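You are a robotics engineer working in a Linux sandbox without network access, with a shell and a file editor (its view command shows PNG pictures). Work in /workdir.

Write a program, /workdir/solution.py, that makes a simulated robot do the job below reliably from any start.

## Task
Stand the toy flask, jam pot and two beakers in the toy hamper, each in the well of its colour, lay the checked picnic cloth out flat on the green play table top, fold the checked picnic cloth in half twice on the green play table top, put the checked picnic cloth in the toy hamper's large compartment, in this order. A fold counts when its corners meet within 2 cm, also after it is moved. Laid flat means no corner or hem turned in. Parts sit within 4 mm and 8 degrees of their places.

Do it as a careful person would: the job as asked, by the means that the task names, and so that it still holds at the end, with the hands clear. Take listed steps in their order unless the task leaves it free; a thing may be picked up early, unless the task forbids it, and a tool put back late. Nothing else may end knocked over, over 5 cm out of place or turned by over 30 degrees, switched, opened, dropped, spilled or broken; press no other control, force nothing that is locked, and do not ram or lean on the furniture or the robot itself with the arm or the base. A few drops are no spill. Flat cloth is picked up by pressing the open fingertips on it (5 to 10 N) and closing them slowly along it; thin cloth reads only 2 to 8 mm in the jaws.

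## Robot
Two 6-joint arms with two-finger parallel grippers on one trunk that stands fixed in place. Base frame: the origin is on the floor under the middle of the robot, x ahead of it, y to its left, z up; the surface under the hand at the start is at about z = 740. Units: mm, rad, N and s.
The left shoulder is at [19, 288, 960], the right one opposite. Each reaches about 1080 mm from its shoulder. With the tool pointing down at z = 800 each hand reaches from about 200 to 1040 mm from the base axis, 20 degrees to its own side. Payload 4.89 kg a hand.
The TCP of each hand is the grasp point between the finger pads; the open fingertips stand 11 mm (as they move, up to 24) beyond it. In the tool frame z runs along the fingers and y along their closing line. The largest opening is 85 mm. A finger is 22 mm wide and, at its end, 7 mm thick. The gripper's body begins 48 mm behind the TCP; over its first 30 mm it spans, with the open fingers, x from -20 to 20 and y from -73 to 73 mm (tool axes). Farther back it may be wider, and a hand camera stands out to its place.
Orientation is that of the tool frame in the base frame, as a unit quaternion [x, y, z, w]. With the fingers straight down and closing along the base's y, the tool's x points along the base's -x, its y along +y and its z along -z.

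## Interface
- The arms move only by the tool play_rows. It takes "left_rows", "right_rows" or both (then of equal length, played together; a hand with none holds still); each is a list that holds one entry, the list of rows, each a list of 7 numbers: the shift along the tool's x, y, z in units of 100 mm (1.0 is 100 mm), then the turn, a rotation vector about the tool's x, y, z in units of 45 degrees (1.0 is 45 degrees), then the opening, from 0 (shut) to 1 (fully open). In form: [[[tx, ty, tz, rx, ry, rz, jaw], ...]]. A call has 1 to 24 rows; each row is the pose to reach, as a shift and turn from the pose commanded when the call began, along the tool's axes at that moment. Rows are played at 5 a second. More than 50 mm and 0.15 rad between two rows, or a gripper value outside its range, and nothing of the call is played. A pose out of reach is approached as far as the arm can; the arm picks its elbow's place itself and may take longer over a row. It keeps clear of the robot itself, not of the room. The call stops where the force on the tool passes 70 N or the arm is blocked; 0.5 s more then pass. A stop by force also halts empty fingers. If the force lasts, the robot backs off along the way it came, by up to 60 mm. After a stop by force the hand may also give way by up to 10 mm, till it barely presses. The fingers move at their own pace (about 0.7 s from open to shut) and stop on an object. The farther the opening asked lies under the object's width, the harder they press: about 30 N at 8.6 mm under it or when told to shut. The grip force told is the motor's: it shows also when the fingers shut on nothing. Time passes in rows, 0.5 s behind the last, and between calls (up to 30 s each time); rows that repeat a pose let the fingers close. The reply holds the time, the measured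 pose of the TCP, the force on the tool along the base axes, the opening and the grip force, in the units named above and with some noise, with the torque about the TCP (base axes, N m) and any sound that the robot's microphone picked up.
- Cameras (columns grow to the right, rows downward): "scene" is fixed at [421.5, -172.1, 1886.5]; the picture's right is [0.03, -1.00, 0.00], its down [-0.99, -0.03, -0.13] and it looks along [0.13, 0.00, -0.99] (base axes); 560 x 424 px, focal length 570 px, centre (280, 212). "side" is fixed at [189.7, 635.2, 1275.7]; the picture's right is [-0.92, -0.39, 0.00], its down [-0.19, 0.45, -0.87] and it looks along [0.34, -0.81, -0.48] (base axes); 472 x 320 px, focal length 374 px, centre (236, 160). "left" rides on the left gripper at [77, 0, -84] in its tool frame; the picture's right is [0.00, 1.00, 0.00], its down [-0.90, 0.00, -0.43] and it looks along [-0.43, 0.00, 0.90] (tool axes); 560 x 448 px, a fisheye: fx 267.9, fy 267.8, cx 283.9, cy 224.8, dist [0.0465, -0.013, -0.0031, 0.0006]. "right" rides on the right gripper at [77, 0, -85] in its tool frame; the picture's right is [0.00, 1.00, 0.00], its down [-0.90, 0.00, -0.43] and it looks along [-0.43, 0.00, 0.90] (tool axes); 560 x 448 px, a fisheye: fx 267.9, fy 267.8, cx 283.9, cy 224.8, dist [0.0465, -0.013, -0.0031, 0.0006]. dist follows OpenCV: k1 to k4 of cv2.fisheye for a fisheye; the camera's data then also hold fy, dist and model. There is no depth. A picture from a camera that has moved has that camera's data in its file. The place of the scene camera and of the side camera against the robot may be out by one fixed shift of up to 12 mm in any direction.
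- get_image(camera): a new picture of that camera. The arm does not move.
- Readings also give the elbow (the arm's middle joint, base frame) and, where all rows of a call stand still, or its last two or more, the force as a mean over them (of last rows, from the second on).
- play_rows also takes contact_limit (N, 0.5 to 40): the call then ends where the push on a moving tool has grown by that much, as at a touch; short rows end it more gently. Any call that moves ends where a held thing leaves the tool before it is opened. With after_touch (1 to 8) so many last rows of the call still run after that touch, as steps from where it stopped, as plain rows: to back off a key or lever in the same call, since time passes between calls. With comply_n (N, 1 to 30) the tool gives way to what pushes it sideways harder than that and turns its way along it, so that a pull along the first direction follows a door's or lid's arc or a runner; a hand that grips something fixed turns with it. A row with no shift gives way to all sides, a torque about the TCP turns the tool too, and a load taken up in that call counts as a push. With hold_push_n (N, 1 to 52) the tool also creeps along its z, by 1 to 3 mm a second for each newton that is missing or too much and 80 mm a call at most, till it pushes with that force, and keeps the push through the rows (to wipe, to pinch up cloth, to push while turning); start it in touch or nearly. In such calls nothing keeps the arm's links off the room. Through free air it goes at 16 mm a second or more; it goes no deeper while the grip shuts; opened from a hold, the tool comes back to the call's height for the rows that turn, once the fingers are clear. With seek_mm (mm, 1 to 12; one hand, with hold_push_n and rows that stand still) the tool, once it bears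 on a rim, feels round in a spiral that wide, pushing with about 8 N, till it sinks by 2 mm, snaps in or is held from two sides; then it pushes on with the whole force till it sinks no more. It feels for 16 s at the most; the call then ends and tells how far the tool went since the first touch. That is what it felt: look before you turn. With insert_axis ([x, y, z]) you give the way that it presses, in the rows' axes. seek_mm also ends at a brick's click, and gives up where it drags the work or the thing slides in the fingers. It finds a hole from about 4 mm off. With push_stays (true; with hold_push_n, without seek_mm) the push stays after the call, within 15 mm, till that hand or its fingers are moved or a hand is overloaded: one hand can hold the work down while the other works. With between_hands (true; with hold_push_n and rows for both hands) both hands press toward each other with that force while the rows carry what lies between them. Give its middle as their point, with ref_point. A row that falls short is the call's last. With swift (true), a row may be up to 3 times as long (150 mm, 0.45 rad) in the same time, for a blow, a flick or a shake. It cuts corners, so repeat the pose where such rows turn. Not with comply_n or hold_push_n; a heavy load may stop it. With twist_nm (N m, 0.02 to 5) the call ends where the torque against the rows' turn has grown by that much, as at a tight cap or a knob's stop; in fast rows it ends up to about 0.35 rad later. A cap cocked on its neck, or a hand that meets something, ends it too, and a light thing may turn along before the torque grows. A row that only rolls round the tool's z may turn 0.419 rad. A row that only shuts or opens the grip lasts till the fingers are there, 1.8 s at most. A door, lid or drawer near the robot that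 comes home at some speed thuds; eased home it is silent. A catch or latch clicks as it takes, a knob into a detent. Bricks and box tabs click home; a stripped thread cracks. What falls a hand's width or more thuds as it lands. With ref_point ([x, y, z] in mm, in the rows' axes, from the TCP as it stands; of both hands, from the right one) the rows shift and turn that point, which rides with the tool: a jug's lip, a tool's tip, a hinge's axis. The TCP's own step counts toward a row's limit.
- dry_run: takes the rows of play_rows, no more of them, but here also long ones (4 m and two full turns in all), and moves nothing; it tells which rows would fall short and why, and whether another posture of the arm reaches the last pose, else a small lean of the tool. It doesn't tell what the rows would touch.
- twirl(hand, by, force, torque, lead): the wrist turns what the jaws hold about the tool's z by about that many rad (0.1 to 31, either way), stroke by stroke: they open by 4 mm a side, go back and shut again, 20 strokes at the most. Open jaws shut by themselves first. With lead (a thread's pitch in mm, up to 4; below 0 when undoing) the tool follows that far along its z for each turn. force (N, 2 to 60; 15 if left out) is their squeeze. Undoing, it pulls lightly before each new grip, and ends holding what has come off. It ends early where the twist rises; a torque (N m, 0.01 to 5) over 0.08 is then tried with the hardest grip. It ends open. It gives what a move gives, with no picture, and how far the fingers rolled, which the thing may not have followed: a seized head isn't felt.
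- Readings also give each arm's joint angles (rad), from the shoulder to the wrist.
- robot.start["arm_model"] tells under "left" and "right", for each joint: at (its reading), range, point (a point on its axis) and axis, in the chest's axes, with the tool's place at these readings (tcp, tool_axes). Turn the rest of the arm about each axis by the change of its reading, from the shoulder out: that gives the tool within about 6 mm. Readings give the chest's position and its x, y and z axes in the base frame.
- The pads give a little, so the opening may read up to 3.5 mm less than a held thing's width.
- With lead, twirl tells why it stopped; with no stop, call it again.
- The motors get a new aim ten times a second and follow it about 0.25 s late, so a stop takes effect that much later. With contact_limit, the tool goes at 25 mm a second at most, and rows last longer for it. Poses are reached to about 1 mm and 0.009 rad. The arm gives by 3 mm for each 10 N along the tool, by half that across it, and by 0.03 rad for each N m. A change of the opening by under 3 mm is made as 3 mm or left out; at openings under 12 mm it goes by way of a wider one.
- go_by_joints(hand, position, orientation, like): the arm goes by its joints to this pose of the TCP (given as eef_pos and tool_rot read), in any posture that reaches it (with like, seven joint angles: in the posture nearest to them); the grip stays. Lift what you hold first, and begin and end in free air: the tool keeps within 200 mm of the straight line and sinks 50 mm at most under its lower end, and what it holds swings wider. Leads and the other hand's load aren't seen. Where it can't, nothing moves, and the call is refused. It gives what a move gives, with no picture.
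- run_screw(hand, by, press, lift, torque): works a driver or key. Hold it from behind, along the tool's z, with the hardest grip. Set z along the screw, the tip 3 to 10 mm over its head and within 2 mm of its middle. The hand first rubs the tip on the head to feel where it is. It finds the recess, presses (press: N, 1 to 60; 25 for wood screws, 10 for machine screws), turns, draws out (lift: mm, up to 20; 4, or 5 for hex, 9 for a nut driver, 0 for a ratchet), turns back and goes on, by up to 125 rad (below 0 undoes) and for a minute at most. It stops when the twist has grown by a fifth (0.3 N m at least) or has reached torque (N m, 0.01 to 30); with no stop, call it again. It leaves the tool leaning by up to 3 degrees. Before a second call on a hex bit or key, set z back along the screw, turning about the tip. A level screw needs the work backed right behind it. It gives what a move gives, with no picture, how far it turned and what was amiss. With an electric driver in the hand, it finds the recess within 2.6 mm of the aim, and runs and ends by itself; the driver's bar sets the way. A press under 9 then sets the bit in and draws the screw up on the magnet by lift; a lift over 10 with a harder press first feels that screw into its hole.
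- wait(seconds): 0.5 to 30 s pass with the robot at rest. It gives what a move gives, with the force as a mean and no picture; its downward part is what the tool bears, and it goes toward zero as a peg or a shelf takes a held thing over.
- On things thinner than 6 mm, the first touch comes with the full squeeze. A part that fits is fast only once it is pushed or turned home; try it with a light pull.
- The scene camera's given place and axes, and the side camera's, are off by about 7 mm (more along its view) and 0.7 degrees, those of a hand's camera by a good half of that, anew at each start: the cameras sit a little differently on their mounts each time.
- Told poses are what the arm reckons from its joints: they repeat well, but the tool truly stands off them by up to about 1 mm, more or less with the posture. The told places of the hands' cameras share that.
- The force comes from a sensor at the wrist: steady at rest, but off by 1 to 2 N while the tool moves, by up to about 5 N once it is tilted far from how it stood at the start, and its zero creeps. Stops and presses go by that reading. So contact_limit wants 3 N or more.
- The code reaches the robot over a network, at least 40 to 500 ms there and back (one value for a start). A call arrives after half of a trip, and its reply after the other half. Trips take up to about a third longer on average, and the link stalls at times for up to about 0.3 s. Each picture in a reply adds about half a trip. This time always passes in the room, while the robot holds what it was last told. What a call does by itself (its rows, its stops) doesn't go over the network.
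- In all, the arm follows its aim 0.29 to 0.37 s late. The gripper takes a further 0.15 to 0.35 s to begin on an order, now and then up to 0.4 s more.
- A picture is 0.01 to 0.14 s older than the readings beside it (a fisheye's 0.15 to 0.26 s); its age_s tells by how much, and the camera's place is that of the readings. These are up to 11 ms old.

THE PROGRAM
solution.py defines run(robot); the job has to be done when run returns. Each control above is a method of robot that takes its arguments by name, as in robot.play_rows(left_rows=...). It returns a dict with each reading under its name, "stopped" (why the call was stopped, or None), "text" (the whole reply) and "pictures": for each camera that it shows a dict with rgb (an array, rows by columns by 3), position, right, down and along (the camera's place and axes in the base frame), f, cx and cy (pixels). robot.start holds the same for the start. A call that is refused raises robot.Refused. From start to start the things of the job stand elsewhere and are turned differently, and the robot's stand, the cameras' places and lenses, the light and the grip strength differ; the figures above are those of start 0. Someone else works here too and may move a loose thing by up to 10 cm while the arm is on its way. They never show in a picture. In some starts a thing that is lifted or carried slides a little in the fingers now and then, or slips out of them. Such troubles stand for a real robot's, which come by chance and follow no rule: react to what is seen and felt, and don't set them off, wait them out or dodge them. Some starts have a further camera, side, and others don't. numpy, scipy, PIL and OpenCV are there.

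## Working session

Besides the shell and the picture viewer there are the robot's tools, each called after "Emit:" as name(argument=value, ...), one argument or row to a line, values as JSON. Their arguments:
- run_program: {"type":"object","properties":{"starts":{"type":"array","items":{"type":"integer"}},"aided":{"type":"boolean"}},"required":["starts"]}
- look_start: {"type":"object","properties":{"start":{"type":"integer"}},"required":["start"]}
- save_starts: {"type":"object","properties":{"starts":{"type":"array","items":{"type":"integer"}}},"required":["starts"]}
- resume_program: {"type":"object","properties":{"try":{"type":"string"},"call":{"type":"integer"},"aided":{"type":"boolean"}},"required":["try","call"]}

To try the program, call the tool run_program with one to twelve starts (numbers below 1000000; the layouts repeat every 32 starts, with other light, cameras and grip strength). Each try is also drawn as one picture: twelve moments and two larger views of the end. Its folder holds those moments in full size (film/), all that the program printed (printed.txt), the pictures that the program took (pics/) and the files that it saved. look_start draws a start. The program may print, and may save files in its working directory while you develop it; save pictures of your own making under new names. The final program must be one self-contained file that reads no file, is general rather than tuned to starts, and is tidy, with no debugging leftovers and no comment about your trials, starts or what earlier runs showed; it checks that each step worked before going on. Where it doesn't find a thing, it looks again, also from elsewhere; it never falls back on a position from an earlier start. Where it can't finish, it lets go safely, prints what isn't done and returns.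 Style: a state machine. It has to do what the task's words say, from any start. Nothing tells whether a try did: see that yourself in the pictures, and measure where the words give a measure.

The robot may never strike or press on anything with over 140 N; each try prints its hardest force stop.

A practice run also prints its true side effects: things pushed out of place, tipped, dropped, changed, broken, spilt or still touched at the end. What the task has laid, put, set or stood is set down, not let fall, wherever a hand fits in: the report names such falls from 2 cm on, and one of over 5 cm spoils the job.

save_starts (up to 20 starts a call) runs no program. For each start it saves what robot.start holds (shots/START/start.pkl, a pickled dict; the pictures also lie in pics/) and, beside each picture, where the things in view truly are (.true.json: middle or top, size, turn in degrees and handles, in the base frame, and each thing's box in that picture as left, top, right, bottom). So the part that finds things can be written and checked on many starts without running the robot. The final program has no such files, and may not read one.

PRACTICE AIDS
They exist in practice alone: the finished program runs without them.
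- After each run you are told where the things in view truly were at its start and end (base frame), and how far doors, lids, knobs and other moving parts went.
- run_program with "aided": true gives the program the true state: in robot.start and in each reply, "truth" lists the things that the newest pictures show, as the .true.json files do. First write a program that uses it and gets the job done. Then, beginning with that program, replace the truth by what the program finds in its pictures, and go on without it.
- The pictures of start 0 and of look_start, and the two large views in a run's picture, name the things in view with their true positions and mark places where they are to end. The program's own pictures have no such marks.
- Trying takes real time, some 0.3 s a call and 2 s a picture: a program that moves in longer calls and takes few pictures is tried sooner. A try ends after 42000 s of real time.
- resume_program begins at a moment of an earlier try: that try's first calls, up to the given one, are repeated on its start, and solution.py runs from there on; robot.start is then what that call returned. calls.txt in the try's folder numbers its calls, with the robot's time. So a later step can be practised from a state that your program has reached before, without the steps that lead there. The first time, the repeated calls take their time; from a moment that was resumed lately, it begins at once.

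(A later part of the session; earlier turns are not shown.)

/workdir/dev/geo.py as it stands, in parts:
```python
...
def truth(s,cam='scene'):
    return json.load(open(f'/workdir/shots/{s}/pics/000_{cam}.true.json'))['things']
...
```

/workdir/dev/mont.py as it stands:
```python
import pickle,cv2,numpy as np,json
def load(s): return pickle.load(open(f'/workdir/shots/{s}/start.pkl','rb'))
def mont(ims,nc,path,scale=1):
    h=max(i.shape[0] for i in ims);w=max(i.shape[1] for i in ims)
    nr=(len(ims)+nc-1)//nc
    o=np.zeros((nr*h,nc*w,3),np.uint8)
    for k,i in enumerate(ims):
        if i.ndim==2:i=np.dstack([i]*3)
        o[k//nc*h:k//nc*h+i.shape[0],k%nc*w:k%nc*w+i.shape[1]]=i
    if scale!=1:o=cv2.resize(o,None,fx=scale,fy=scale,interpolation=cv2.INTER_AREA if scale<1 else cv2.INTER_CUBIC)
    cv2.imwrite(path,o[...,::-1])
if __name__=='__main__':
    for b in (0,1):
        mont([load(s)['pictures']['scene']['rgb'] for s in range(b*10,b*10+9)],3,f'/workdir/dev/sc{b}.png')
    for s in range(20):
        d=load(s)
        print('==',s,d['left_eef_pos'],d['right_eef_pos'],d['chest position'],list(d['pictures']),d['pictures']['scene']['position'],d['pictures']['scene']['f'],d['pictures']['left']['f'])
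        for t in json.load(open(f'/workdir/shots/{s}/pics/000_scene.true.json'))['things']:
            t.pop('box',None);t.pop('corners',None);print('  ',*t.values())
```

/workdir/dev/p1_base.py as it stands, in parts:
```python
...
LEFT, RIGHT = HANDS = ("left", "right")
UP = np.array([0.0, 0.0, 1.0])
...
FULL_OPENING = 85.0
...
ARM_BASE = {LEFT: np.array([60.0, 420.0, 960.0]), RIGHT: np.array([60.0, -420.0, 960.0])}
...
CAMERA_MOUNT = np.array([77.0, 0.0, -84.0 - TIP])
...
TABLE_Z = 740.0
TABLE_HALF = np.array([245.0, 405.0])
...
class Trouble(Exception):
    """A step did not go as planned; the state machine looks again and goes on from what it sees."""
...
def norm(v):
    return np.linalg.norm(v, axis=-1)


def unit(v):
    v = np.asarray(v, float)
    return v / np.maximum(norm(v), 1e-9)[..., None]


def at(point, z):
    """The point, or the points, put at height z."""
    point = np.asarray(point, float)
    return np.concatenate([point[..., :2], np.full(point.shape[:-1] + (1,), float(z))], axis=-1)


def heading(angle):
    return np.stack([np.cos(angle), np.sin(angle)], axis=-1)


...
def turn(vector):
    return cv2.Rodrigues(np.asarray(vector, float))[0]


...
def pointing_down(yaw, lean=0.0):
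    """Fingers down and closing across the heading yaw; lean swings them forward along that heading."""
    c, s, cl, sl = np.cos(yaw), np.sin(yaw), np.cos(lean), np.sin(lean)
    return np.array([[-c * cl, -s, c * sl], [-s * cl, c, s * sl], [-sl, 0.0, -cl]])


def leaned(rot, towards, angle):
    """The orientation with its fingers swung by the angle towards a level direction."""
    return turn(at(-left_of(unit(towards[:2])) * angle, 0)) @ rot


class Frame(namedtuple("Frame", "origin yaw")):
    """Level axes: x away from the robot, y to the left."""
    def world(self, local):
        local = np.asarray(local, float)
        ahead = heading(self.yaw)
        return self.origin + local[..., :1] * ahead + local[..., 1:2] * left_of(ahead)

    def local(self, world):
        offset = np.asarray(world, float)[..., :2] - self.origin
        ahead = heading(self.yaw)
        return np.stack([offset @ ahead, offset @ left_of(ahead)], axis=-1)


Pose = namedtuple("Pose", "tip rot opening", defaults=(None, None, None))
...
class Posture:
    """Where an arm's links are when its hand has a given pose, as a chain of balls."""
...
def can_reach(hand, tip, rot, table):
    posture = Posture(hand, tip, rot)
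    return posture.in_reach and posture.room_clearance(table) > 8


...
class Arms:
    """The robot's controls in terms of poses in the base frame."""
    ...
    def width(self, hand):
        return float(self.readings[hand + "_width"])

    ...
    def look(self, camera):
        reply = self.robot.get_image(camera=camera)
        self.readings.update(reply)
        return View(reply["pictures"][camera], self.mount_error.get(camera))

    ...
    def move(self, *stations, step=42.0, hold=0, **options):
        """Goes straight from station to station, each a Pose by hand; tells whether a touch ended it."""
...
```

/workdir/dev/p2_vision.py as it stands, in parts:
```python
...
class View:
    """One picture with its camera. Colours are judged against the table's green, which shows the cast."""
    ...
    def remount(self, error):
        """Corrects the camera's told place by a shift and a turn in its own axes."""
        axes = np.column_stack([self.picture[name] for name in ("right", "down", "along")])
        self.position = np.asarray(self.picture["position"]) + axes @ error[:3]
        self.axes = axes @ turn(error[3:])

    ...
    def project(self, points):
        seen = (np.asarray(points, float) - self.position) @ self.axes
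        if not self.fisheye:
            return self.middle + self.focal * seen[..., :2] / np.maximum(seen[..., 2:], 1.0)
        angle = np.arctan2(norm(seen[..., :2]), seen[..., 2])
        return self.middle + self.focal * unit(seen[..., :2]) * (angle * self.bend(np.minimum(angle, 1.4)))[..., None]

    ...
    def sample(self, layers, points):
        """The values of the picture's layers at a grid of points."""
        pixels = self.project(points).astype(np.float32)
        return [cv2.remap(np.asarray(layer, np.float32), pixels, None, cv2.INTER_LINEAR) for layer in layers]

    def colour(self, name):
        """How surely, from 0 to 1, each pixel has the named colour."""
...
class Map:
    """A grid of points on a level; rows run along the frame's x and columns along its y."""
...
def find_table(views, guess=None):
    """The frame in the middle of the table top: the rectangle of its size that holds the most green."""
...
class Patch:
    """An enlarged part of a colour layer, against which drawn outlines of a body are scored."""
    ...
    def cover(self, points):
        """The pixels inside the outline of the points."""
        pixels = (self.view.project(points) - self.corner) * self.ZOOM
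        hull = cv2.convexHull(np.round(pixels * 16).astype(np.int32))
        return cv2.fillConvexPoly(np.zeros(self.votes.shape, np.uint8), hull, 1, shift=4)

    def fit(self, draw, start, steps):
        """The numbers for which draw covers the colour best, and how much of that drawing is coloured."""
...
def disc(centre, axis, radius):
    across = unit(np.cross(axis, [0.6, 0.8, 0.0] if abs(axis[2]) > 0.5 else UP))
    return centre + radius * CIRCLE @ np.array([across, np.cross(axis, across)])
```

```bash
cd /workdir/dev; cat > p3_toys.py <<'E'

# ---------------------------------------------------------------------------------------- hamper and toys

HAMPER_HALF = np.array([130.0, 100.0])
HAMPER_FLOOR_Z, WELL_RIM_Z, HAMPER_RIM_Z = TABLE_Z + 4, TABLE_Z + 18, TABLE_Z + 30
WELL_ROW_X, WELL_RADIUS = -97.0, 18.5
COMPARTMENT, COMPARTMENT_HALF = np.array([31.0, 0.0]), np.array([94.0, 96.0])


class Toy(namedtuple("Toy", "name colour contrast well_y foot_radius top_radius body cap_radius height grip_at")):
    """A round toy: a coloured body, perhaps with a white cap on it."""

    @property
    def well(self):
        return np.array([WELL_ROW_X, self.well_y])

    def draw(self, patch, foot, axis):
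        """The coloured part of the toy as the patch's camera would see it."""
        shoulder, top = foot + self.body * axis, foot + self.height * axis
        drawn = patch.cover(np.vstack([disc(foot, axis, self.foot_radius), disc(shoulder, axis, self.top_radius)]))
        if self.cap_radius and (patch.view.position - shoulder) @ axis > 0:
            drawn &= 1 - patch.cover(np.vstack([disc(end, axis, self.cap_radius) for end in (shoulder, top)]))
        return drawn


TOYS = (Toy("flask", "blue", (-1.0, 0.0, 1.0), 72.0, 16.0, 16.0, 64.0, 14.5, 82.0, 44.0),
        Toy("jam pot", "purple", (0.2, -1.0, 0.8), -72.0, 16.5, 16.5, 40.0, 17.0, 48.0, 27.0),
        Toy("yellow beaker", "yellow", (0.5, 0.5, -1.0), 24.0, 13.5, 17.3, 50.0, 0.0, 50.0, 29.0),
        Toy("pink beaker", "pink", (0.7, -1.0, 0.3), -24.0, 13.5, 17.3, 50.0, 0.0, 50.0, 29.0))

Sighting = namedtuple("Sighting", "foot axis share score")


def rim_layer(view, toy):
    return view.rgb @ np.array(toy.contrast, np.float32)


def find_hamper(view, table, toys=TOYS):
    """The hamper's frame, from where the coloured rims of the given toys' wells line up; None if they don't."""
    grid = Map(table, TABLE_HALF + 30, 2.0, WELL_RIM_Z)
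    radius = norm(np.moveaxis(np.mgrid[-13:14, -13:14], 0, -1)) * grid.pitch
    rim, around = np.abs(radius - WELL_RADIUS) < 3, (radius < 11) | (np.abs(radius - 25) < 1.5)
    kernel = (rim / rim.sum() - around / around.sum()).astype(np.float32)
    rims = [np.sqrt(np.maximum(cv2.filter2D(layer, -1, kernel), 0))
            for layer in view.sample([rim_layer(view, toy) for toy in toys], grid.points)]
    best = (3.0, None)
    for yaw in np.radians(np.arange(-40, 41, 2.0)):
        score = 0
        for toy, layer in zip(toys, rims):
            row, column = Frame(np.zeros(2), yaw).world(toy.well) / grid.pitch
            score = score + cv2.warpAffine(layer, np.array([[1, 0, -column], [0, 1, -row]]), layer.shape[::-1])
        _, peak, _, cell = cv2.minMaxLoc(score / len(toys))
        if peak > best[0]:
            best = (peak, Frame(grid.world(cell[::-1]), table.yaw + yaw))
    return best[1]


def find_well(view, toy, hamper):
    """The middle of the well's rim, as exactly as the view shows it."""
    layer = cv2.GaussianBlur(rim_layer(view, toy) + 0.5 * view.rgb.mean(axis=-1), (0, 0), 0.8)
    spokes, radii = heading(np.linspace(0, 2 * np.pi, 48, endpoint=False)), np.arange(13.0, 24.1, 0.25)
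    centre = hamper.world(toy.well)
    for _ in range(3):
        profiles, clear = view.sample([layer, view.clear], at(centre + radii[:, None, None] * spokes, WELL_RIM_Z))
        crest = radii[cv2.blur(profiles, (1, 9)).argmax(axis=0)]
        points = (centre + crest[:, None] * spokes)[clear.min(axis=0) > 0.5]
        if len(points) < 36:
            return None
        circle = least_squares(lambda c: norm(points - c[:2]) - c[2], [*centre, WELL_RADIUS], loss="cauchy", f_scale=0.6)
        centre = circle.x[:2]
    return at(centre, WELL_RIM_Z) if np.median(np.abs(circle.fun)) < 0.8 else None


def calibrate(views, hamper):
    """The mounting error of a hand's camera and the hamper's frame that make all views of the wells agree."""
    sights = [(view, toy, find_well(view, toy, seen)) for view, seen in views for toy in TOYS]
    sights = [(view, toy, view.project(centre)) for view, toy, centre in sights if centre is not None]
    if len(sights) < 9:
        raise Trouble("the wells are not seen clearly")

    def misfit(numbers):
        frame = Frame(numbers[6:8], numbers[8])
        for view, _ in views:
            view.remount(numbers[:6])
        pixels = [view.project(at(frame.world(toy.well), WELL_RIM_Z)) - pixel for view, toy, pixel in sights]
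        return np.concatenate([np.ravel(pixels) / 0.4, numbers[:3] / 5.0, numbers[3:6] / 0.008])

    found = least_squares(misfit, [*np.zeros(6), *hamper.origin, hamper.yaw], loss="soft_l1",
                          x_scale=[1, 1, 1, 0.003, 0.003, 0.003, 1, 1, 0.003])
    misfit(found.x)
    print("cal", len(sights), found.x[:3], np.degrees(found.x[3:6]), found.x[6:8], np.degrees(found.x[8]).round(2), "rms", (found.fun[:-6].std() * .4).round(2))  #DBG
    return found.x[:6], Frame(found.x[6:8], found.x[8])


def floor_under(point, hamper):
    return HAMPER_FLOOR_Z if np.all(np.abs(hamper.local(point)) < HAMPER_HALF) else TABLE_Z


def toy_votes(view, toy, hamper):
    """Per pixel 1 for the toy's colour, -1 for any other, and 0 where its well or the dark could mislead."""
    votes = (2 * view.colour(toy.colour) - 1) * (view.log.max(axis=-1) > 3.0)
    well = [disc(at(hamper.world(toy.well), z), UP, WELL_RADIUS + 6) for z in (HAMPER_FLOOR_Z, WELL_RIM_Z)]
    return cv2.fillConvexPoly(votes.astype(np.float32), cv2.convexHull(view.project(np.vstack(well)).astype(np.int32)), 0)


def find_toy(view, toy, table, hamper):
    """Where the toy stands or lies outside its well, or None."""
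    votes = toy_votes(view, toy, hamper)
    grid = Map(table, TABLE_HALF + 15, 2.0, TABLE_Z + toy.body / 2)
    coloured = cv2.blur(view.sample([np.maximum(votes, 0)], grid.points)[0], (15, 15))
    _, share, _, cell = cv2.minMaxLoc(coloured)
    if share < 0.2:
        return None
    middle = grid.world(cell[::-1])
    floor = floor_under(middle, hamper)
    patch = Patch(view, votes, at(middle, floor + toy.body / 2), toy.body * 0.6 + 22)
    place, *quality = patch.fit(lambda n: toy.draw(patch, at(n, floor), UP), middle, np.array([4.0, 4.0]))
    return Sighting(at(place, floor), UP, *quality)


def find_held_toy(view, toy, hamper, foot, closing):
    """Where the held toy is: between the pads it can only slide and pivot about their closing line."""
    across = np.cross(closing, UP)
    patch = Patch(view, toy_votes(view, toy, hamper), foot + UP * toy.body / 2, toy.body * 0.6 + 30)

    def place(numbers):
        axis = turn(closing * numbers[2]) @ UP
        return foot + across * numbers[0] + UP * numbers[1] + (UP - axis) * toy.body / 2, axis

    numbers, *quality = patch.fit(lambda n: toy.draw(patch, *place(n)), np.zeros(3), np.array([3.0, 3.0, 0.1]))
    return Sighting(*place(numbers), *quality)

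E
cat > hook.py <<'E'


import time, builtins, traceback, pickle
np.set_printoptions(precision=1, suppress=True, linewidth=250, legacy="1.25")
class Spy:
    n = 0; t = 0; truth = {}; t0 = time.time(); shots = []
    def __init__(s, robot):
        s.r = robot; s.start = robot.start; s.Refused = robot.Refused; s.see(robot.start)
    def see(s, rep):
        Spy.t = rep.get("time_s", Spy.t)
        b = [t for t in rep.get("truth", []) if t["name"] == "toy beaker"]
        for t in rep.get("truth", []): Spy.truth[t["name"]] = t
        if b: Spy.truth["beakers"] = b
    def __getattr__(s, name):
        def call(**kw):
            rep = getattr(s.r, name)(**kw); Spy.n += 1; s.see(rep)
            extra = [l[:110] for l in rep["text"].split("\n") if not l.startswith(("left_", "right_", "time_s", "chest", "left joints", "right joints")) and "as was asked" not in l]
            if extra and name != "get_image": print("  !", extra)
            if name == "get_image":
                Spy.shots.append(dict(n=Spy.n, cam=kw["camera"], truth=rep.get("truth"), read={k: v for k, v in rep.items() if k.startswith(("left_", "right_"))}))
            return rep
        return call
def print(*a):
    with open("log.txt", "a") as f: builtins.print(f"[{Spy.n} p{len(Spy.shots)-1} {Spy.t:.0f}s]", *a, file=f)
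def TC():
    t = Spy.truth.get("checked picnic cloth")
    return np.array(t["own_corners"]) if t else None
def TS():
    t = Spy.truth.get("checked picnic cloth")
    return " ".join("%d,%d,%d" % (c[0], c[1], c[2] - 740) for c in t["own_corners"]) + f" open {t['lies_open']} top {t['top_z']-740:.0f}" if t else ""
run_plain = run
def run(robot):
    try: run_plain(Spy(robot))
    except Exception: print("CRASH", traceback.format_exc()[-700:]); builtins.print("CRASH")
    print("real", int(time.time() - Spy.t0))
    pickle.dump(dict(shots=Spy.shots, keep=KEEP), open("shots.pkl", "wb"))
KEEP = {}
E
cat > e4.py <<'E'
def viewpoint(hand, target, distance, yaw, table):
    for angle in np.arange(0, 0.95, 0.1):
        rot = leaned(pointing_down(yaw), target - ARM_BASE[hand], angle)
        tip = target - distance * rot @ unit([-0.1, 0, 1]) - rot @ CAMERA_MOUNT
        if can_reach(hand, tip, rot, table): return Pose(tip, rot, FULL_OPENING)
def run(robot):
    arms = Arms(robot)
    V = {c: View(p) for c, p in robot.start["pictures"].items() if c != "side"}
    table = find_table(V.values()); hamper = find_hamper(V["left"], table)
    print(table, hamper, Spy.truth["toy hamper"]["centre"])
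    views = []
    for k, (loc, dist, yaw) in enumerate((((WELL_ROW_X, 0), 215, -.4), ((WELL_ROW_X, 0), 215, 1.9), ((0, -120), 340, np.pi / 2))):
        st = {RIGHT: viewpoint(RIGHT, at(hamper.world(loc), WELL_RIM_Z), dist, yaw, table)}
        if k == 0: st[LEFT] = Pose(np.array([420, 420, 1020.]), pointing_down(0))
        arms.move(st); v = arms.look(RIGHT); h = find_hamper(v, table); views.append((v, h)); hamper = h
    arms.mount_error[RIGHT], hamper = calibrate(views, hamper); KEEP["cal"] = arms.mount_error[RIGHT]; KEEP["hamper"] = tuple(hamper)
    table = find_table([v for v, _ in views], table); print(table, Spy.truth["green play table top"]["top"])
    over = views[-1][0]
    T = [t for t in robot.start["truth"] if t["name"] in ("toy flask", "toy beaker", "toy jam pot")]
    for toy in TOYS:
      try:
        s = find_toy(over, toy, table, hamper)
        t = min(T, key=lambda t: norm(s.foot[:2] - t["centre"][:2])); T.remove(t); c = at(t["centre"], 740)
        best = None
        for yaw in np.arange(-1.2, 2.2, .2):
            for lean in np.arange(0, .8, .1):
                rot = pointing_down(yaw, lean)
                if can_reach(RIGHT, c + UP * 100, rot, table):
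                    cl = min([30] + [norm(c[:2] + sg * 36 * rot[:2, 1] - o["centre"][:2]) - 30 for sg in (1, -1) for o in T])
                    sc = cl - 40 * lean - 3 * abs(yaw - np.pi / 2)
                    if best is None or sc > best[0]: best = (sc, yaw, lean)
                    break
        _, yaw, lean = best; rot = pointing_down(yaw, lean)
        arms.move({RIGHT: Pose(at(c, 845), rot, 52)}); s2 = find_toy(arms.look(RIGHT), toy, table, hamper)
        print(toy.name, "lean %.1f" % lean, "far", s.foot[:2] - c[:2], round(s.share, 2), "near", s2.foot[:2] - c[:2], round(s2.share, 2))
        if norm(s2.foot - c) > 6:
            arms.move({RIGHT: Pose(at(s2.foot, 845))}); s2 = find_toy(arms.look(RIGHT), toy, table, hamper)
        c = s2.foot
        off = UP * (toy.grip_at + 10) + 10 * rot[:, 2]
        arms.move({RIGHT: Pose(c + off)}, step=25); arms.look(RIGHT)
        arms.move({RIGHT: Pose(opening=2 * toy.top_radius - 4)}, hold=1); print(" grip", arms.width(RIGHT), arms.readings["right_grasp_force"], arms.readings["right_contact_force"])
        rot2 = pointing_down(hamper.yaw + np.pi / 2, lean); off2 = rot2 @ rot.T @ off
        side = at(hamper.world(toy.well + [48, 0]), 800); well = at(hamper.world(toy.well), HAMPER_FLOOR_Z)
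        arms.move({RIGHT: Pose(at(c, 805) + off)}, {RIGHT: Pose(side + off2, rot2)})
        s = find_held_toy(arms.look(RIGHT), toy, hamper, arms.tip(RIGHT) - off2, rot2[:, 1]); print(" held", s.foot - arms.tip(RIGHT) + off2, np.degrees(s.axis[:2]), round(s.share, 2), arms.width(RIGHT))
        arms.move({RIGHT: Pose(at(well, 800) + off2)}, {RIGHT: Pose(at(well, 768) + off2)}, step=25); arms.look(RIGHT)
        touched = arms.move({RIGHT: Pose(well - 4 * UP + off2)}, step=5, contact_limit=4)
        print(" set", touched, arms.tip(RIGHT) - off2 - well, arms.readings["right_contact_force"])
        arms.move({RIGHT: Pose(opening=44)}, {RIGHT: Pose(at(arms.tip(RIGHT), 845))}, step=30); arms.look(RIGHT)
      except Trouble as e:
        print("TROUBLE", e); arms.move({RIGHT: Pose(at(arms.tip(RIGHT), 900), None, 85)}); arms.look(RIGHT)
    arms.move({RIGHT: viewpoint(RIGHT, at(hamper.world((WELL_ROW_X - 60, 0)), WELL_RIM_Z), 230, 0, table)}); arms.look(RIGHT)
E
cat p1_base.py p2_vision.py p3_toys.py e4.py hook.py > ../solution.py
cat > t1.py <<'E'
exec(open('p1_base.py').read()+open('p2_vision.py').read()+open('p3_toys.py').read())
from mont import *;from geo import truth
import os,time
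np.set_printoptions(precision=1,suppress=True,linewidth=200)
S=sorted(int(s) for s in os.listdir('../shots'));t0=time.time()
for s in S:
    d=load(s);V={c:View(p) for c,p in d['pictures'].items() if c!='side'}
    h=[t for t in truth(s,'left') if t['name']=='toy hamper'][0]['centre']
    f=find_table(V.values())
    for c in ('left','scene'):
        H=find_hamper(V[c],f)
        if H is None or norm(H.origin-h[:2])>22 or abs(H.yaw)>.08: print(s,c,H,h)
print(time.time()-t0)
t0=time.time();H=find_hamper(V['left'],f)
print([find_toy(V['right'],t,f,H) for t in TOYS],[find_well(V['left'],t,H) for t in TOYS],time.time()-t0)
d=load(0);P=Posture('left',np.array(d['left_eef_pos'])-[0,0,24],pointing_down(0));print(P.balls[[5,7,9,13]],P.roll,P.stretch)
P=Posture('right',np.array(d['right_eef_pos'])-[0,0,24],pointing_down(0));print(P.balls[[5,7,9,13]],P.roll,P.stretch)
print(leaned(pointing_down(0),np.array([1,0.]),.3)[:,2]*10,pointing_down(0,.3)[:,2]*10,np.linalg.det(pointing_down(.4,.3)))
E
python3 t1.py
```

```text
16 scene Frame(origin=array([673.,  79.]), yaw=np.float64(0.0)) [650.0, 83.0, 755.0]
21 scene Frame(origin=array([645.,  55.]), yaw=np.float64(0.0)) [650.0, 83.0, 755.0]
24 scene Frame(origin=array([ 473. , -118.7]), yaw=np.float64(0.0)) [500.0, -117.0, 755.0]
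27 scene Frame(origin=array([581.1, 109.2]), yaw=np.float64(0.0)) [600.0, 83.0, 755.0]
30 scene Frame(origin=array([579.,  -7.]), yaw=np.float64(0.0)) [600.0, -17.0, 755.0]
32 scene Frame(origin=array([613.,  65.]), yaw=np.float64(0.0)) [600.0, 83.0, 755.0]
78 scene Frame(origin=array([ 641., -145.]), yaw=np.float64(0.0)) [650.0, -167.0, 755.0]
15.272508382797241
[Sighting(foot=array([ 632.7, -153.7,  740. ]), axis=array([0., 0., 1.]), share=0.9131963389301303, score=np.float64(3451.842215422308)), Sighting(foot=array([ 815.4, -109.8,  740. ]), axis=array([0., 0., 1.]), share=0.8488540890335127, score=np.float64(1370.9965699017048)), Sighting(foot=array([ 878.5, -131.2,  740. ]), axis=array([0., 0., 1.]), share=0.9573210975788172, score=np.float64(2826.2443830370903)), Sighting(foot=array([ 717. , -131.2,  740. ]), axis=array([0., 0., 1.]), share=0.8781609240815598, score=np.float64(2864.9471608418967))] [array([653.4, 106.2, 758. ]), array([653.2, -37.4, 758. ]), array([653.4,  57.9, 758. ]), array([653.5,  10.1, 758. ])] 0.3729057312011719
[[ 615.8  104.7 1278.9]
 [ 520.4  134.7 1278.9]
 [ 560.6  262.5 1278.9]
 [ 194.9  377.6 1360.8]] 0.304751921939736 614.0923951415203
[[ 512.9 -345.7 1308.6]
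 [ 413.8 -332.4 1308.6]
 [ 395.9 -465.2 1308.6]
 [  14.4 -413.9 1382.5]] 0.13367859848479405 486.2237542988536
[ 3.   0.  -9.6] [ 3.   0.  -9.6] 0.9999999999999999
```

Emit:
run_program(
  starts=[0,1,3,4,5,6,7,9,14,15,22,29],
  aided=true,
)

```text
start 0: the program ran to its end; ended at 26 s after 18 calls; force stops 0; side effects: none; picture: runs/006_start0/film.png
truly, at the start (base frame, mm): toy flask middle [512.0, -102.0, 781.0], turned -81.0 degrees; toy beaker middle [659.0, -127.0, 765.0], turned -69.0 degrees; toy beaker middle [632.0, -62.0, 765.0], turned 62.0 degrees; toy jam pot middle [704.0, -64.0, 764.0], turned 19.0 degrees; checked picnic cloth middle [604.0, -351.0, 759.0], its own corners [[525.0, -363.0, 743.0], [530.0, -272.0, 741.0], [571.0, -286.0, 742.0], [663.0, -477.0, 743.0]], 23% lying open; green play table top top [675.0, -185.0, 740.0], turned 90.0 degrees; toy hamper's large compartment top [631.0, 83.0, 744.0], turned 90.0 degrees; toy hamper middle [600.0, 83.0, 755.0], turned -90.0 degrees
truly, at the end (base frame, mm): toy flask middle [506.0, 160.0, 789.0], turned -83.0 degrees; toy beaker middle [659.0, -127.0, 765.0], turned -69.0 degrees; toy beaker middle [632.0, -62.0, 765.0], turned 62.0 degrees; toy jam pot middle [704.0, -64.0, 764.0], turned 19.0 degrees; checked picnic cloth middle [604.0, -351.0, 759.0], its own corners [[525.0, -363.0, 743.0], [530.0, -272.0, 741.0], [571.0, -286.0, 742.0], [663.0, -477.0, 743.0]], 23% lying open; green play table top top [675.0, -185.0, 740.0], turned 90.0 degrees; toy hamper's large compartment top [632.0, 83.0, 744.0], turned 90.0 degrees; toy hamper middle [600.0, 82.0, 755.0], turned -90.0 degrees; small yellow t-shirt middle [527.0, 570.0, 762.0], its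 own corners (two of the hem, then the upper outer ends) [[476.0, 547.0, 743.0], [531.0, 576.0, 742.0], [559.0, 508.0, 741.0], [483.0, 685.0, 741.0]], the middle of its top edge [572.0, 605.0, 742.0], 22% lying open
CRASH

start 1: the program ran to its end; ended at 16 s after 6 calls; force stops 0; side effects: none; picture: runs/006_start1/film.png
truly, at the start (base frame, mm): toy flask middle [726.0, -188.0, 781.0], turned -13.0 degrees; toy beaker middle [792.0, -191.0, 765.0], turned -81.0 degrees; toy beaker middle [918.0, -211.0, 765.0], turned 153.0 degrees; toy jam pot middle [839.0, -129.0, 764.0], turned 139.0 degrees; checked picnic cloth middle [797.0, -394.0, 759.0], its own corners [[714.0, -389.0, 741.0], [720.0, -306.0, 741.0], [773.0, -361.0, 777.0], [864.0, -497.0, 741.0]], 26% lying open; green play table top top [825.0, -235.0, 740.0], turned 90.0 degrees; toy hamper's large compartment top [781.0, 33.0, 744.0], turned 90.0 degrees; toy hamper middle [750.0, 33.0, 755.0], turned -90.0 degrees
truly, at the end (base frame, mm): toy flask middle [726.0, -188.0, 781.0], turned -13.0 degrees; toy beaker middle [792.0, -191.0, 765.0], turned -81.0 degrees; toy beaker middle [918.0, -211.0, 765.0], turned 153.0 degrees; toy jam pot middle [839.0, -129.0, 764.0], turned 139.0 degrees; checked picnic cloth middle [797.0, -394.0, 759.0], its own corners [[714.0, -389.0, 741.0], [720.0, -306.0, 741.0], [773.0, -361.0, 777.0], [864.0, -497.0, 741.0]], 26% lying open; green play table top top [825.0, -235.0, 740.0], turned 90.0 degrees; toy hamper's large compartment top [781.0, 33.0, 744.0], turned 90.0 degrees; toy hamper middle [750.0, 33.0, 755.0], turned -90.0 degrees; small yellow t-shirt middle [676.0, 520.0, 762.0], its own corners (two of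 the hem, then the upper outer ends) [[626.0, 497.0, 743.0], [681.0, 526.0, 742.0], [709.0, 458.0, 741.0], [633.0, 635.0, 741.0]], the middle of its top edge [722.0, 555.0, 742.0], 22% lying open
CRASH

start 3: the program ran to its end; ended at 11 s after 6 calls; force stops 0; side effects: none; picture: runs/006_start3/film.png
truly, at the start (base frame, mm): toy flask middle [626.0, -174.0, 781.0], turned 164.0 degrees; toy beaker middle [710.0, -153.0, 765.0], turned -79.0 degrees; toy beaker middle [575.0, -113.0, 765.0], turned -176.0 degrees; toy jam pot middle [821.0, -181.0, 764.0], turned 168.0 degrees; checked picnic cloth middle [565.0, -357.0, 761.0], its own corners [[498.0, -358.0, 741.0], [512.0, -273.0, 741.0], [529.0, -314.0, 751.0], [642.0, -467.0, 759.0]], 22% lying open; green play table top top [725.0, -235.0, 740.0], turned 90.0 degrees; toy hamper's large compartment top [681.0, 33.0, 744.0], turned 90.0 degrees; toy hamper middle [650.0, 33.0, 755.0], turned -90.0 degrees
truly, at the end (base frame, mm): toy flask middle [626.0, -174.0, 781.0], turned 164.0 degrees; toy beaker middle [710.0, -153.0, 765.0], turned -79.0 degrees; toy beaker middle [575.0, -113.0, 765.0], turned -176.0 degrees; toy jam pot middle [821.0, -181.0, 764.0], turned 168.0 degrees; checked picnic cloth middle [565.0, -357.0, 761.0], its own corners [[498.0, -358.0, 741.0], [512.0, -273.0, 741.0], [529.0, -314.0, 751.0], [642.0, -467.0, 759.0]], 22% lying open; green play table top top [725.0, -235.0, 740.0], turned 90.0 degrees; toy hamper's large compartment top [681.0, 33.0, 744.0], turned 90.0 degrees; toy hamper middle [650.0, 33.0, 755.0], turned -90.0 degrees; small yellow t-shirt middle [576.0, 520.0, 762.0], its own corners (two of the hem, then the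 upper outer ends) [[526.0, 497.0, 743.0], [581.0, 526.0, 742.0], [609.0, 458.0, 741.0], [533.0, 635.0, 741.0]], the middle of its top edge [622.0, 555.0, 742.0], 22% lying open
CRASH

start 4: the program ran to its end; ended at 33 s after 18 calls; force stops 0; side effects: none; picture: runs/006_start4/film.png
truly, at the start (base frame, mm): toy flask middle [645.0, -123.0, 781.0], turned 75.0 degrees; toy beaker middle [862.0, -76.0, 765.0], turned -175.0 degrees; toy beaker middle [986.0, -96.0, 765.0], turned 81.0 degrees; toy jam pot middle [737.0, -74.0, 764.0], turned 153.0 degrees; checked picnic cloth middle [786.0, -278.0, 763.0], its own corners [[710.0, -275.0, 741.0], [727.0, -185.0, 741.0], [747.0, -226.0, 749.0], [875.0, -387.0, 748.0]], 23% lying open; green play table top top [875.0, -185.0, 740.0], turned 90.0 degrees; toy hamper's large compartment top [831.0, 83.0, 744.0], turned 90.0 degrees; toy hamper middle [800.0, 83.0, 755.0], turned -90.0 degrees
truly, at the end (base frame, mm): toy flask middle [703.0, 154.0, 785.0], turned 73.0 degrees; toy beaker middle [862.0, -76.0, 765.0], turned -175.0 degrees; toy beaker middle [986.0, -96.0, 765.0], turned 81.0 degrees; toy jam pot middle [737.0, -74.0, 764.0], turned 153.0 degrees; checked picnic cloth middle [786.0, -278.0, 763.0], its own corners [[710.0, -275.0, 741.0], [727.0, -185.0, 741.0], [747.0, -226.0, 749.0], [875.0, -387.0, 748.0]], 23% lying open; green play table top top [875.0, -185.0, 740.0], turned 90.0 degrees; toy hamper's large compartment top [832.0, 83.0, 744.0], turned 90.0 degrees; toy hamper middle [800.0, 83.0, 755.0], turned -90.0 degrees; small yellow t-shirt middle [727.0, 570.0, 762.0], its own corners (two of the hem, then the upper outer ends) [[676.0,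 547.0, 743.0], [731.0, 576.0, 742.0], [759.0, 508.0, 741.0], [683.0, 685.0, 741.0]], the middle of its top edge [772.0, 605.0, 742.0], 22% lying open
CRASH

start 5: the program ran to its end; ended at 32 s after 18 calls; force stops 0; side effects: none; picture: runs/006_start5/film.png
truly, at the start (base frame, mm): toy flask middle [610.0, -220.0, 781.0], turned 97.0 degrees; toy beaker middle [679.0, -183.0, 765.0], turned -143.0 degrees; toy beaker middle [774.0, -210.0, 765.0], turned -156.0 degrees; toy jam pot middle [841.0, -168.0, 764.0], turned -29.0 degrees; checked picnic cloth middle [818.0, -364.0, 762.0], its own corners [[751.0, -401.0, 741.0], [728.0, -313.0, 741.0], [784.0, -341.0, 744.0], [866.0, -443.0, 741.0]], 21% lying open; green play table top top [825.0, -285.0, 740.0], turned 90.0 degrees; toy hamper's large compartment top [782.0, -17.0, 744.0], turned 90.0 degrees; toy hamper middle [750.0, -17.0, 755.0], turned -90.0 degrees
truly, at the end (base frame, mm): toy flask middle [653.0, 52.0, 785.0], turned 117.0 degrees; toy beaker middle [679.0, -183.0, 765.0], turned -143.0 degrees; toy beaker middle [774.0, -210.0, 765.0], turned -156.0 degrees; toy jam pot middle [841.0, -168.0, 764.0], turned -29.0 degrees; checked picnic cloth middle [818.0, -364.0, 762.0], its own corners [[751.0, -401.0, 741.0], [728.0, -313.0, 741.0], [784.0, -341.0, 744.0], [866.0, -443.0, 741.0]], 21% lying open; green play table top top [825.0, -285.0, 740.0], turned 90.0 degrees; toy hamper's large compartment top [781.0, -18.0, 744.0], turned 90.0 degrees; toy hamper middle [750.0, -18.0, 755.0], turned -90.0 degrees; small yellow t-shirt middle [677.0, 470.0, 762.0], its own corners (two of the hem, then the upper outer ends) [[626.0, 447.0, 743.0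], [681.0, 476.0, 742.0], [709.0, 408.0, 741.0], [633.0, 585.0, 741.0]], the middle of its top edge [722.0, 505.0, 742.0], 22% lying open
CRASH

start 6: the program ran to its end; ended at 11 s after 6 calls; force stops 0; side effects: none; picture: runs/006_start6/film.png
truly, at the start (base frame, mm): toy flask middle [820.0, -155.0, 781.0], turned 129.0 degrees; toy beaker middle [710.0, -192.0, 765.0], turned 161.0 degrees; toy beaker middle [889.0, -161.0, 765.0], turned 38.0 degrees; toy jam pot middle [727.0, -131.0, 764.0], turned 174.0 degrees; checked picnic cloth middle [730.0, -411.0, 761.0], its own corners [[656.0, -384.0, 741.0], [704.0, -308.0, 741.0], [729.0, -362.0, 741.0], [784.0, -532.0, 741.0]], 23% lying open; green play table top top [825.0, -235.0, 740.0], turned 90.0 degrees; toy hamper's large compartment top [781.0, 33.0, 744.0], turned 90.0 degrees; toy hamper middle [750.0, 33.0, 755.0], turned -90.0 degrees
truly, at the end (base frame, mm): toy flask middle [820.0, -155.0, 781.0], turned 129.0 degrees; toy beaker middle [710.0, -192.0, 765.0], turned 161.0 degrees; toy beaker middle [889.0, -161.0, 765.0], turned 38.0 degrees; toy jam pot middle [727.0, -131.0, 764.0], turned 174.0 degrees; checked picnic cloth middle [730.0, -411.0, 761.0], its own corners [[656.0, -384.0, 741.0], [704.0, -308.0, 741.0], [729.0, -362.0, 741.0], [784.0, -532.0, 741.0]], 23% lying open; green play table top top [825.0, -235.0, 740.0], turned 90.0 degrees; toy hamper's large compartment top [781.0, 33.0, 744.0], turned 90.0 degrees; toy hamper middle [750.0, 33.0, 755.0], turned -90.0 degrees; small yellow t-shirt middle [676.0, 520.0, 762.0], its own corners (two of the hem, then the upper outer ends) [[626.0, 497.0, 743.0], [681.0, 526.0, 742.0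], [709.0, 458.0, 741.0], [633.0, 635.0, 741.0]], the middle of its top edge [722.0, 555.0, 742.0], 22% lying open
CRASH

start 7: the program ran to its end; ended at 12 s after 6 calls; force stops 0; side effects: none; picture: runs/006_start7/film.png
truly, at the start (base frame, mm): toy flask middle [733.0, -87.0, 781.0], turned 170.0 degrees; toy beaker middle [1015.0, -57.0, 765.0], turned 51.0 degrees; toy beaker middle [904.0, -64.0, 765.0], turned 87.0 degrees; toy jam pot middle [811.0, -121.0, 764.0], turned 3.0 degrees; checked picnic cloth middle [820.0, -376.0, 761.0], its own corners [[743.0, -365.0, 741.0], [747.0, -280.0, 741.0], [802.0, -326.0, 769.0], [867.0, -483.0, 741.0]], 21% lying open; green play table top top [875.0, -185.0, 740.0], turned 90.0 degrees; toy hamper's large compartment top [831.0, 83.0, 744.0], turned 90.0 degrees; toy hamper middle [800.0, 83.0, 755.0], turned -90.0 degrees
truly, at the end (base frame, mm): toy flask middle [733.0, -87.0, 781.0], turned 170.0 degrees; toy beaker middle [1015.0, -57.0, 765.0], turned 51.0 degrees; toy beaker middle [904.0, -64.0, 765.0], turned 87.0 degrees; toy jam pot middle [811.0, -121.0, 764.0], turned 3.0 degrees; checked picnic cloth middle [820.0, -376.0, 761.0], its own corners [[743.0, -365.0, 741.0], [747.0, -280.0, 741.0], [802.0, -326.0, 769.0], [867.0, -483.0, 741.0]], 21% lying open; green play table top top [875.0, -185.0, 740.0], turned 90.0 degrees; toy hamper's large compartment top [831.0, 83.0, 744.0], turned 90.0 degrees; toy hamper middle [800.0, 83.0, 755.0], turned -90.0 degrees; small yellow t-shirt middle [726.0, 570.0, 762.0], its own corners (two of the hem, then the upper outer ends) [[676.0, 547.0, 743.0], [731.0, 576.0, 742.0], [759.0, 508.0, 741.0], [683.0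, 685.0, 741.0]], the middle of its top edge [772.0, 605.0, 742.0], 22% lying open
CRASH

start 9: the program ran to its end; ended at 11 s after 6 calls; force stops 0; side effects: none; picture: runs/006_start9/film.png
truly, at the start (base frame, mm): toy flask middle [670.0, -88.0, 781.0], turned -102.0 degrees; toy beaker middle [586.0, -127.0, 765.0], turned -43.0 degrees; toy beaker middle [732.0, -94.0, 765.0], turned -129.0 degrees; toy jam pot middle [867.0, -138.0, 764.0], turned 53.0 degrees; checked picnic cloth middle [725.0, -345.0, 762.0], its own corners [[641.0, -361.0, 741.0], [627.0, -273.0, 741.0], [698.0, -295.0, 741.0], [808.0, -406.0, 741.0]], 25% lying open; green play table top top [775.0, -185.0, 740.0], turned 90.0 degrees; toy hamper's large compartment top [731.0, 83.0, 744.0], turned 90.0 degrees; toy hamper middle [700.0, 83.0, 755.0], turned -90.0 degrees
truly, at the end (base frame, mm): toy flask middle [670.0, -88.0, 781.0], turned -102.0 degrees; toy beaker middle [586.0, -127.0, 765.0], turned -43.0 degrees; toy beaker middle [732.0, -94.0, 765.0], turned -129.0 degrees; toy jam pot middle [867.0, -138.0, 764.0], turned 53.0 degrees; checked picnic cloth middle [725.0, -345.0, 762.0], its own corners [[641.0, -361.0, 741.0], [627.0, -273.0, 741.0], [698.0, -295.0, 741.0], [808.0, -406.0, 741.0]], 25% lying open; green play table top top [775.0, -185.0, 740.0], turned 90.0 degrees; toy hamper's large compartment top [731.0, 83.0, 744.0], turned 90.0 degrees; toy hamper middle [700.0, 83.0, 755.0], turned -90.0 degrees; small yellow t-shirt middle [627.0, 570.0, 762.0], its own corners (two of the hem, then the upper outer ends) [[576.0, 547.0, 743.0], [631.0, 576.0, 742.0], [659.0, 508.0, 741.0], [583.0, 685.0, 741.0]], the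 middle of its top edge [672.0, 605.0, 742.0], 22% lying open
CRASH

start 14: the program ran to its end; ended at 25 s after 18 calls; force stops 0; side effects: none; picture: runs/006_start14/film.png
truly, at the start (base frame, mm): toy flask middle [778.0, -351.0, 781.0], turned -124.0 degrees; toy beaker middle [708.0, -382.0, 765.0], turned 151.0 degrees; toy beaker middle [571.0, -341.0, 765.0], turned -112.0 degrees; toy jam pot middle [662.0, -319.0, 764.0], turned -85.0 degrees; checked picnic cloth middle [654.0, -569.0, 761.0], its own corners [[583.0, -607.0, 741.0], [551.0, -518.0, 741.0], [624.0, -523.0, 744.0], [755.0, -648.0, 743.0]], 27% lying open; green play table top top [725.0, -435.0, 740.0], turned 90.0 degrees; toy hamper's large compartment top [682.0, -167.0, 744.0], turned 90.0 degrees; toy hamper middle [650.0, -167.0, 755.0], turned -90.0 degrees
truly, at the end (base frame, mm): toy flask middle [553.0, -95.0, 785.0], turned -91.0 degrees; toy beaker middle [708.0, -382.0, 765.0], turned 151.0 degrees; toy beaker middle [571.0, -341.0, 765.0], turned -112.0 degrees; toy jam pot middle [662.0, -319.0, 764.0], turned -85.0 degrees; checked picnic cloth middle [654.0, -569.0, 761.0], its own corners [[583.0, -607.0, 741.0], [551.0, -518.0, 741.0], [624.0, -523.0, 744.0], [755.0, -648.0, 743.0]], 27% lying open; green play table top top [725.0, -435.0, 740.0], turned 90.0 degrees; toy hamper's large compartment top [681.0, -167.0, 744.0], turned 90.0 degrees; toy hamper middle [650.0, -167.0, 755.0], turned -90.0 degrees; small yellow t-shirt middle [577.0, 320.0, 762.0], its own corners (two of the hem, then the upper outer ends) [[526.0, 297.0, 743.0], [581.0, 326.0, 742.0], [609.0, 258.0, 741.0], [533.0, 435.0, 741.0]], the middle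 of its top edge [622.0, 355.0, 742.0], 22% lying open; folded teal t-shirt middle [550.0, 726.0, 771.0], turned -89.0 degrees; folded purple t-shirt middle [560.0, 730.0, 750.0], turned -91.0 degrees
CRASH

start 15: the program ran to its end; ended at 11 s after 6 calls; force stops 0; side effects: none; picture: runs/006_start15/film.png
truly, at the start (base frame, mm): toy flask middle [779.0, -178.0, 781.0], turned 133.0 degrees; toy beaker middle [973.0, -121.0, 765.0], turned 107.0 degrees; toy beaker middle [943.0, -181.0, 765.0], turned -150.0 degrees; toy jam pot middle [870.0, -194.0, 764.0], turned -39.0 degrees; checked picnic cloth middle [833.0, -321.0, 759.0], its own corners [[747.0, -332.0, 741.0], [777.0, -232.0, 741.0], [808.0, -249.0, 763.0], [948.0, -388.0, 743.0]], 30% lying open; green play table top top [925.0, -235.0, 740.0], turned 90.0 degrees; toy hamper's large compartment top [881.0, 33.0, 744.0], turned 90.0 degrees; toy hamper middle [850.0, 33.0, 755.0], turned -90.0 degrees
truly, at the end (base frame, mm): toy flask middle [779.0, -178.0, 781.0], turned 133.0 degrees; toy beaker middle [973.0, -121.0, 765.0], turned 107.0 degrees; toy beaker middle [943.0, -181.0, 765.0], turned -150.0 degrees; toy jam pot middle [870.0, -194.0, 764.0], turned -39.0 degrees; checked picnic cloth middle [833.0, -321.0, 759.0], its own corners [[747.0, -332.0, 741.0], [777.0, -232.0, 741.0], [808.0, -249.0, 763.0], [948.0, -388.0, 743.0]], 30% lying open; green play table top top [925.0, -235.0, 740.0], turned 90.0 degrees; toy hamper's large compartment top [881.0, 33.0, 744.0], turned 90.0 degrees; toy hamper middle [850.0, 33.0, 755.0], turned -90.0 degrees
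CRASH

start 22: the program ran to its end; ended at 34 s after 18 calls; force stops 0; side effects: none; picture: runs/006_start22/film.png
truly, at the start (base frame, mm): toy flask middle [649.0, -198.0, 781.0], turned -172.0 degrees; toy beaker middle [621.0, -115.0, 765.0], turned -60.0 degrees; toy beaker middle [377.0, -98.0, 765.0], turned -35.0 degrees; toy jam pot middle [554.0, -82.0, 764.0], turned -162.0 degrees; checked picnic cloth middle [485.0, -326.0, 761.0], its own corners [[405.0, -324.0, 741.0], [436.0, -223.0, 741.0], [462.0, -257.0, 745.0], [566.0, -424.0, 747.0]], 22% lying open; green play table top top [575.0, -185.0, 740.0], turned 90.0 degrees; toy hamper's large compartment top [531.0, 83.0, 744.0], turned 90.0 degrees; toy hamper middle [500.0, 83.0, 755.0], turned -90.0 degrees
truly, at the end (base frame, mm): toy flask middle [403.0, 154.0, 785.0], turned -174.0 degrees; toy beaker middle [621.0, -115.0, 765.0], turned -60.0 degrees; toy beaker middle [377.0, -98.0, 765.0], turned -35.0 degrees; toy jam pot middle [554.0, -82.0, 764.0], turned -162.0 degrees; checked picnic cloth middle [485.0, -326.0, 761.0], its own corners [[405.0, -324.0, 741.0], [436.0, -223.0, 741.0], [462.0, -257.0, 745.0], [566.0, -424.0, 747.0]], 22% lying open; green play table top top [575.0, -185.0, 740.0], turned 90.0 degrees; toy hamper's large compartment top [531.0, 83.0, 744.0], turned 90.0 degrees; toy hamper middle [500.0, 83.0, 755.0], turned -90.0 degrees; small yellow t-shirt middle [426.0, 570.0, 762.0], its own corners (two of the hem, then the upper outer ends) [[376.0, 547.0, 743.0], [431.0, 576.0, 742.0], [459.0, 508.0, 741.0], [383.0, 685.0, 741.0]], the middle of its top edge [472.0, 605.0, 742.0], 22% lying open
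CRASH

start 29: the program ran to its end; ended at 15 s after 6 calls; force stops 0; side effects: none; picture: runs/006_start29/film.png
truly, at the start (base frame, mm): toy flask middle [630.0, -84.0, 781.0], turned 74.0 degrees; toy beaker middle [765.0, -137.0, 765.0], turned 29.0 degrees; toy beaker middle [571.0, -138.0, 765.0], turned -180.0 degrees; toy jam pot middle [743.0, -68.0, 764.0], turned -100.0 degrees; checked picnic cloth middle [650.0, -357.0, 759.0], its own corners [[578.0, -335.0, 741.0], [618.0, -241.0, 741.0], [629.0, -280.0, 771.0], [712.0, -485.0, 744.0]], 21% lying open; green play table top top [775.0, -185.0, 740.0], turned 90.0 degrees; toy hamper's large compartment top [731.0, 83.0, 744.0], turned 90.0 degrees; toy hamper middle [700.0, 83.0, 755.0], turned -90.0 degrees
truly, at the end (base frame, mm): toy flask middle [630.0, -84.0, 781.0], turned 74.0 degrees; toy beaker middle [765.0, -137.0, 765.0], turned 29.0 degrees; toy beaker middle [571.0, -138.0, 765.0], turned -180.0 degrees; toy jam pot middle [743.0, -68.0, 764.0], turned -100.0 degrees; checked picnic cloth middle [650.0, -357.0, 759.0], its own corners [[578.0, -335.0, 741.0], [618.0, -241.0, 741.0], [629.0, -280.0, 771.0], [712.0, -485.0, 744.0]], 21% lying open; green play table top top [775.0, -185.0, 740.0], turned 90.0 degrees; toy hamper's large compartment top [731.0, 83.0, 744.0], turned 90.0 degrees; toy hamper middle [700.0, 83.0, 755.0], turned -90.0 degrees; small yellow t-shirt middle [627.0, 570.0, 762.0], its own corners (two of the hem, then the upper outer ends) [[576.0, 547.0, 743.0], [631.0, 576.0, 742.0], [659.0, 508.0, 741.0], [583.0, 685.0, 741.0]], the middle of its top edge [672.0, 605.0, 742.0], 22% lying open
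CRASH
```

```bash
cd /workdir/runs; R=$(ls | tail -1 | cut -c1-3); echo $R; for s in 0 6 7; do echo == $s; grep -v Frame ${R}_start$s/log.txt | cut -c1-150; done; grep -h "cal \|real\|TROUB\|CRASH\|!" ${R}_*/log.txt | cut -c1-150
```

```text
006
== 0
[6 p2 11s] cal 12 [-2.6 -4.3 -2.2] [-0.5 -0.1  0.3] [599.   82.8] -0.12 rms 0.07
[8 p3 13s] flask lean 0.0 far [-2.3 -0.3] 0.62 near [-0.2  2.1] 0.85
[11 p4 17s]  grip 31.4 17.4 [0.0, 0.6, 0.3]
[13 p5 20s]  held [0.  5.  3.1] [-0. -6.] 0.89 31.4
[16 p6 24s]  set True [ 0.6  0.2 12.4] [-0.1, 0.3, -0.2]
[18 p7 25s] CRASH Traceback (most recent call last):
  File "solution.py", line 621, in run
    try: run_plain(Spy(robot))
         ~~~~~~~~~^^^^^^^^^^^^
  File "solution.py", line 559, in run
    t = min(T, key=lambda t: norm(s.foot[:2] - t["centre"][:2])); T.remove(t); c = at(t["centre"], 740)
  File "solution.py", line 559, in <lambda>
    t = min(T, key=lambda t: norm(s.foot[:2] - t["centre"][:2])); T.remove(t); c = at(t["centre"], 740)
                                  ^^^^^^
AttributeError: 'NoneType' object has no attribute 'foot'

[18 p7 25s] real 91
== 6
[6 p2 10s] cal 12 [-4.5 -1.6 -8.2] [-0.4 -0.1  0.1] [749.3  33. ] -0.07 rms 0.15
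[6 p2 10s] CRASH Traceback (most recent call last):
  File "solution.py", line 621, in run
    try: run_plain(Spy(robot))
         ~~~~~~~~~^^^^^^^^^^^^
  File "solution.py", line 559, in run
    t = min(T, key=lambda t: norm(s.foot[:2] - t["centre"][:2])); T.remove(t); c = at(t["centre"], 740)
  File "solution.py", line 559, in <lambda>
    t = min(T, key=lambda t: norm(s.foot[:2] - t["centre"][:2])); T.remove(t); c = at(t["centre"], 740)
                                  ^^^^^^
AttributeError: 'NoneType' object has no attribute 'foot'

[6 p2 10s] real 38
== 7
[6 p2 11s] cal 12 [ 0.9 -5.1  6.3] [ 0.1 -0.5  0.4] [799.   82.8] 0.07 rms 0.11
[6 p2 11s] None [875.0, -185.0, 740.0]
[6 p2 11s] CRASH Traceback (most recent call last):
  File "solution.py", line 621, in run
    try: run_plain(Spy(robot))
         ~~~~~~~~~^^^^^^^^^^^^
  File "solution.py", line 558, in run
    s = find_toy(over, toy, table, hamper)
  File "solution.py", line 513, in find_toy
    grid = Map(table, TABLE_HALF + 15, 2.0, TABLE_Z + toy.body / 2)
  File "solution.py", line 337, in __init__
    self.points = at(frame.world(np.stack(np.meshgrid(x, y, indexing="ij"), axis=-1)), z)
                     ^^^^^^^^^^^
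AttributeError: 'NoneType' object has no attribute 'world'

[6 p2 11s] real 35
[6 p2 11s] cal 12 [-2.6 -4.3 -2.2] [-0.5 -0.1  0.3] [599.   82.8] -0.12 rms 0.07
[18 p7 25s] CRASH Traceback (most recent call last):
[18 p7 25s] real 91
[6 p2 15s] cal 12 [ 0.6  2.5 -1.8] [-0.2 -0.   0. ] [750.3  31.7] -0.23 rms 0.12
[6 p2 15s] CRASH Traceback (most recent call last):
[6 p2 15s] real 45
[6 p2 11s] cal 12 [-1.9 -1.1  5.2] [-0.4 -0.   0. ] [ 648.9 -165.4] 0.22 rms 0.19
[18 p7 24s] CRASH Traceback (most recent call last):
[18 p7 24s] real 88
[6 p2 11s] cal 12 [ 0.9 -0.2  3.1] [-0.4 -0.   0.4] [849.4  32. ] -0.28 rms 0.13
[6 p2 11s] CRASH Traceback (most recent call last):
[6 p2 11s] real 36
[6 p2 14s] cal 12 [ 2.6 -1.3  6.8] [-0.4 -0.2  0.2] [498.7  82.1] 0.02 rms 0.12
[18 p7 33s] CRASH Traceback (most recent call last):
[18 p7 33s] real 114
[6 p2 14s] cal 12 [-1.4 -1.7  0.5] [-0.1 -0.   0. ] [700.4  82.5] 0.13 rms 0.16
[6 p2 14s] CRASH Traceback (most recent call last):
[6 p2 14s] real 44
[6 p2 11s] cal 12 [-1.6 -1.9  9.3] [ 0.1  0.1 -0.7] [650.4  33.7] 0.44 rms 0.16
[6 p2 11s] CRASH Traceback (most recent call last):
[6 p2 11s] real 38
[6 p2 14s] cal 12 [ 0.8 -4.5 -7.7] [-0.3  0.1  0.2] [800.2  83.3] 0.36 rms 0.14
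[18 p7 32s] CRASH Traceback (most recent call last):
[18 p7 32s] real 111
[6 p2 12s] cal 12 [-1.5 -3.3  3.7] [ 0.1 -0.2 -0. ] [750.6 -16.9] 0.16 rms 0.07
[18 p7 31s] CRASH Traceback (most recent call last):
[18 p7 31s] real 111
[6 p2 10s] cal 12 [-4.5 -1.6 -8.2] [-0.4 -0.1  0.1] [749.3  33. ] -0.07 rms 0.15
[6 p2 10s] CRASH Traceback (most recent call last):
[6 p2 10s] real 38
[6 p2 11s] cal 12 [ 0.9 -5.1  6.3] [ 0.1 -0.5  0.4] [799.   82.8] 0.07 rms 0.11
[6 p2 11s] CRASH Traceback (most recent call last):
[6 p2 11s] real 35
[6 p2 11s] cal 12 [-2.2  0.4 -6. ] [-0.3  0.  -0. ] [700.3  82.5] -0.17 rms 0.1
[6 p2 11s] CRASH Traceback (most recent call last):
[6 p2 11s] real 36
```

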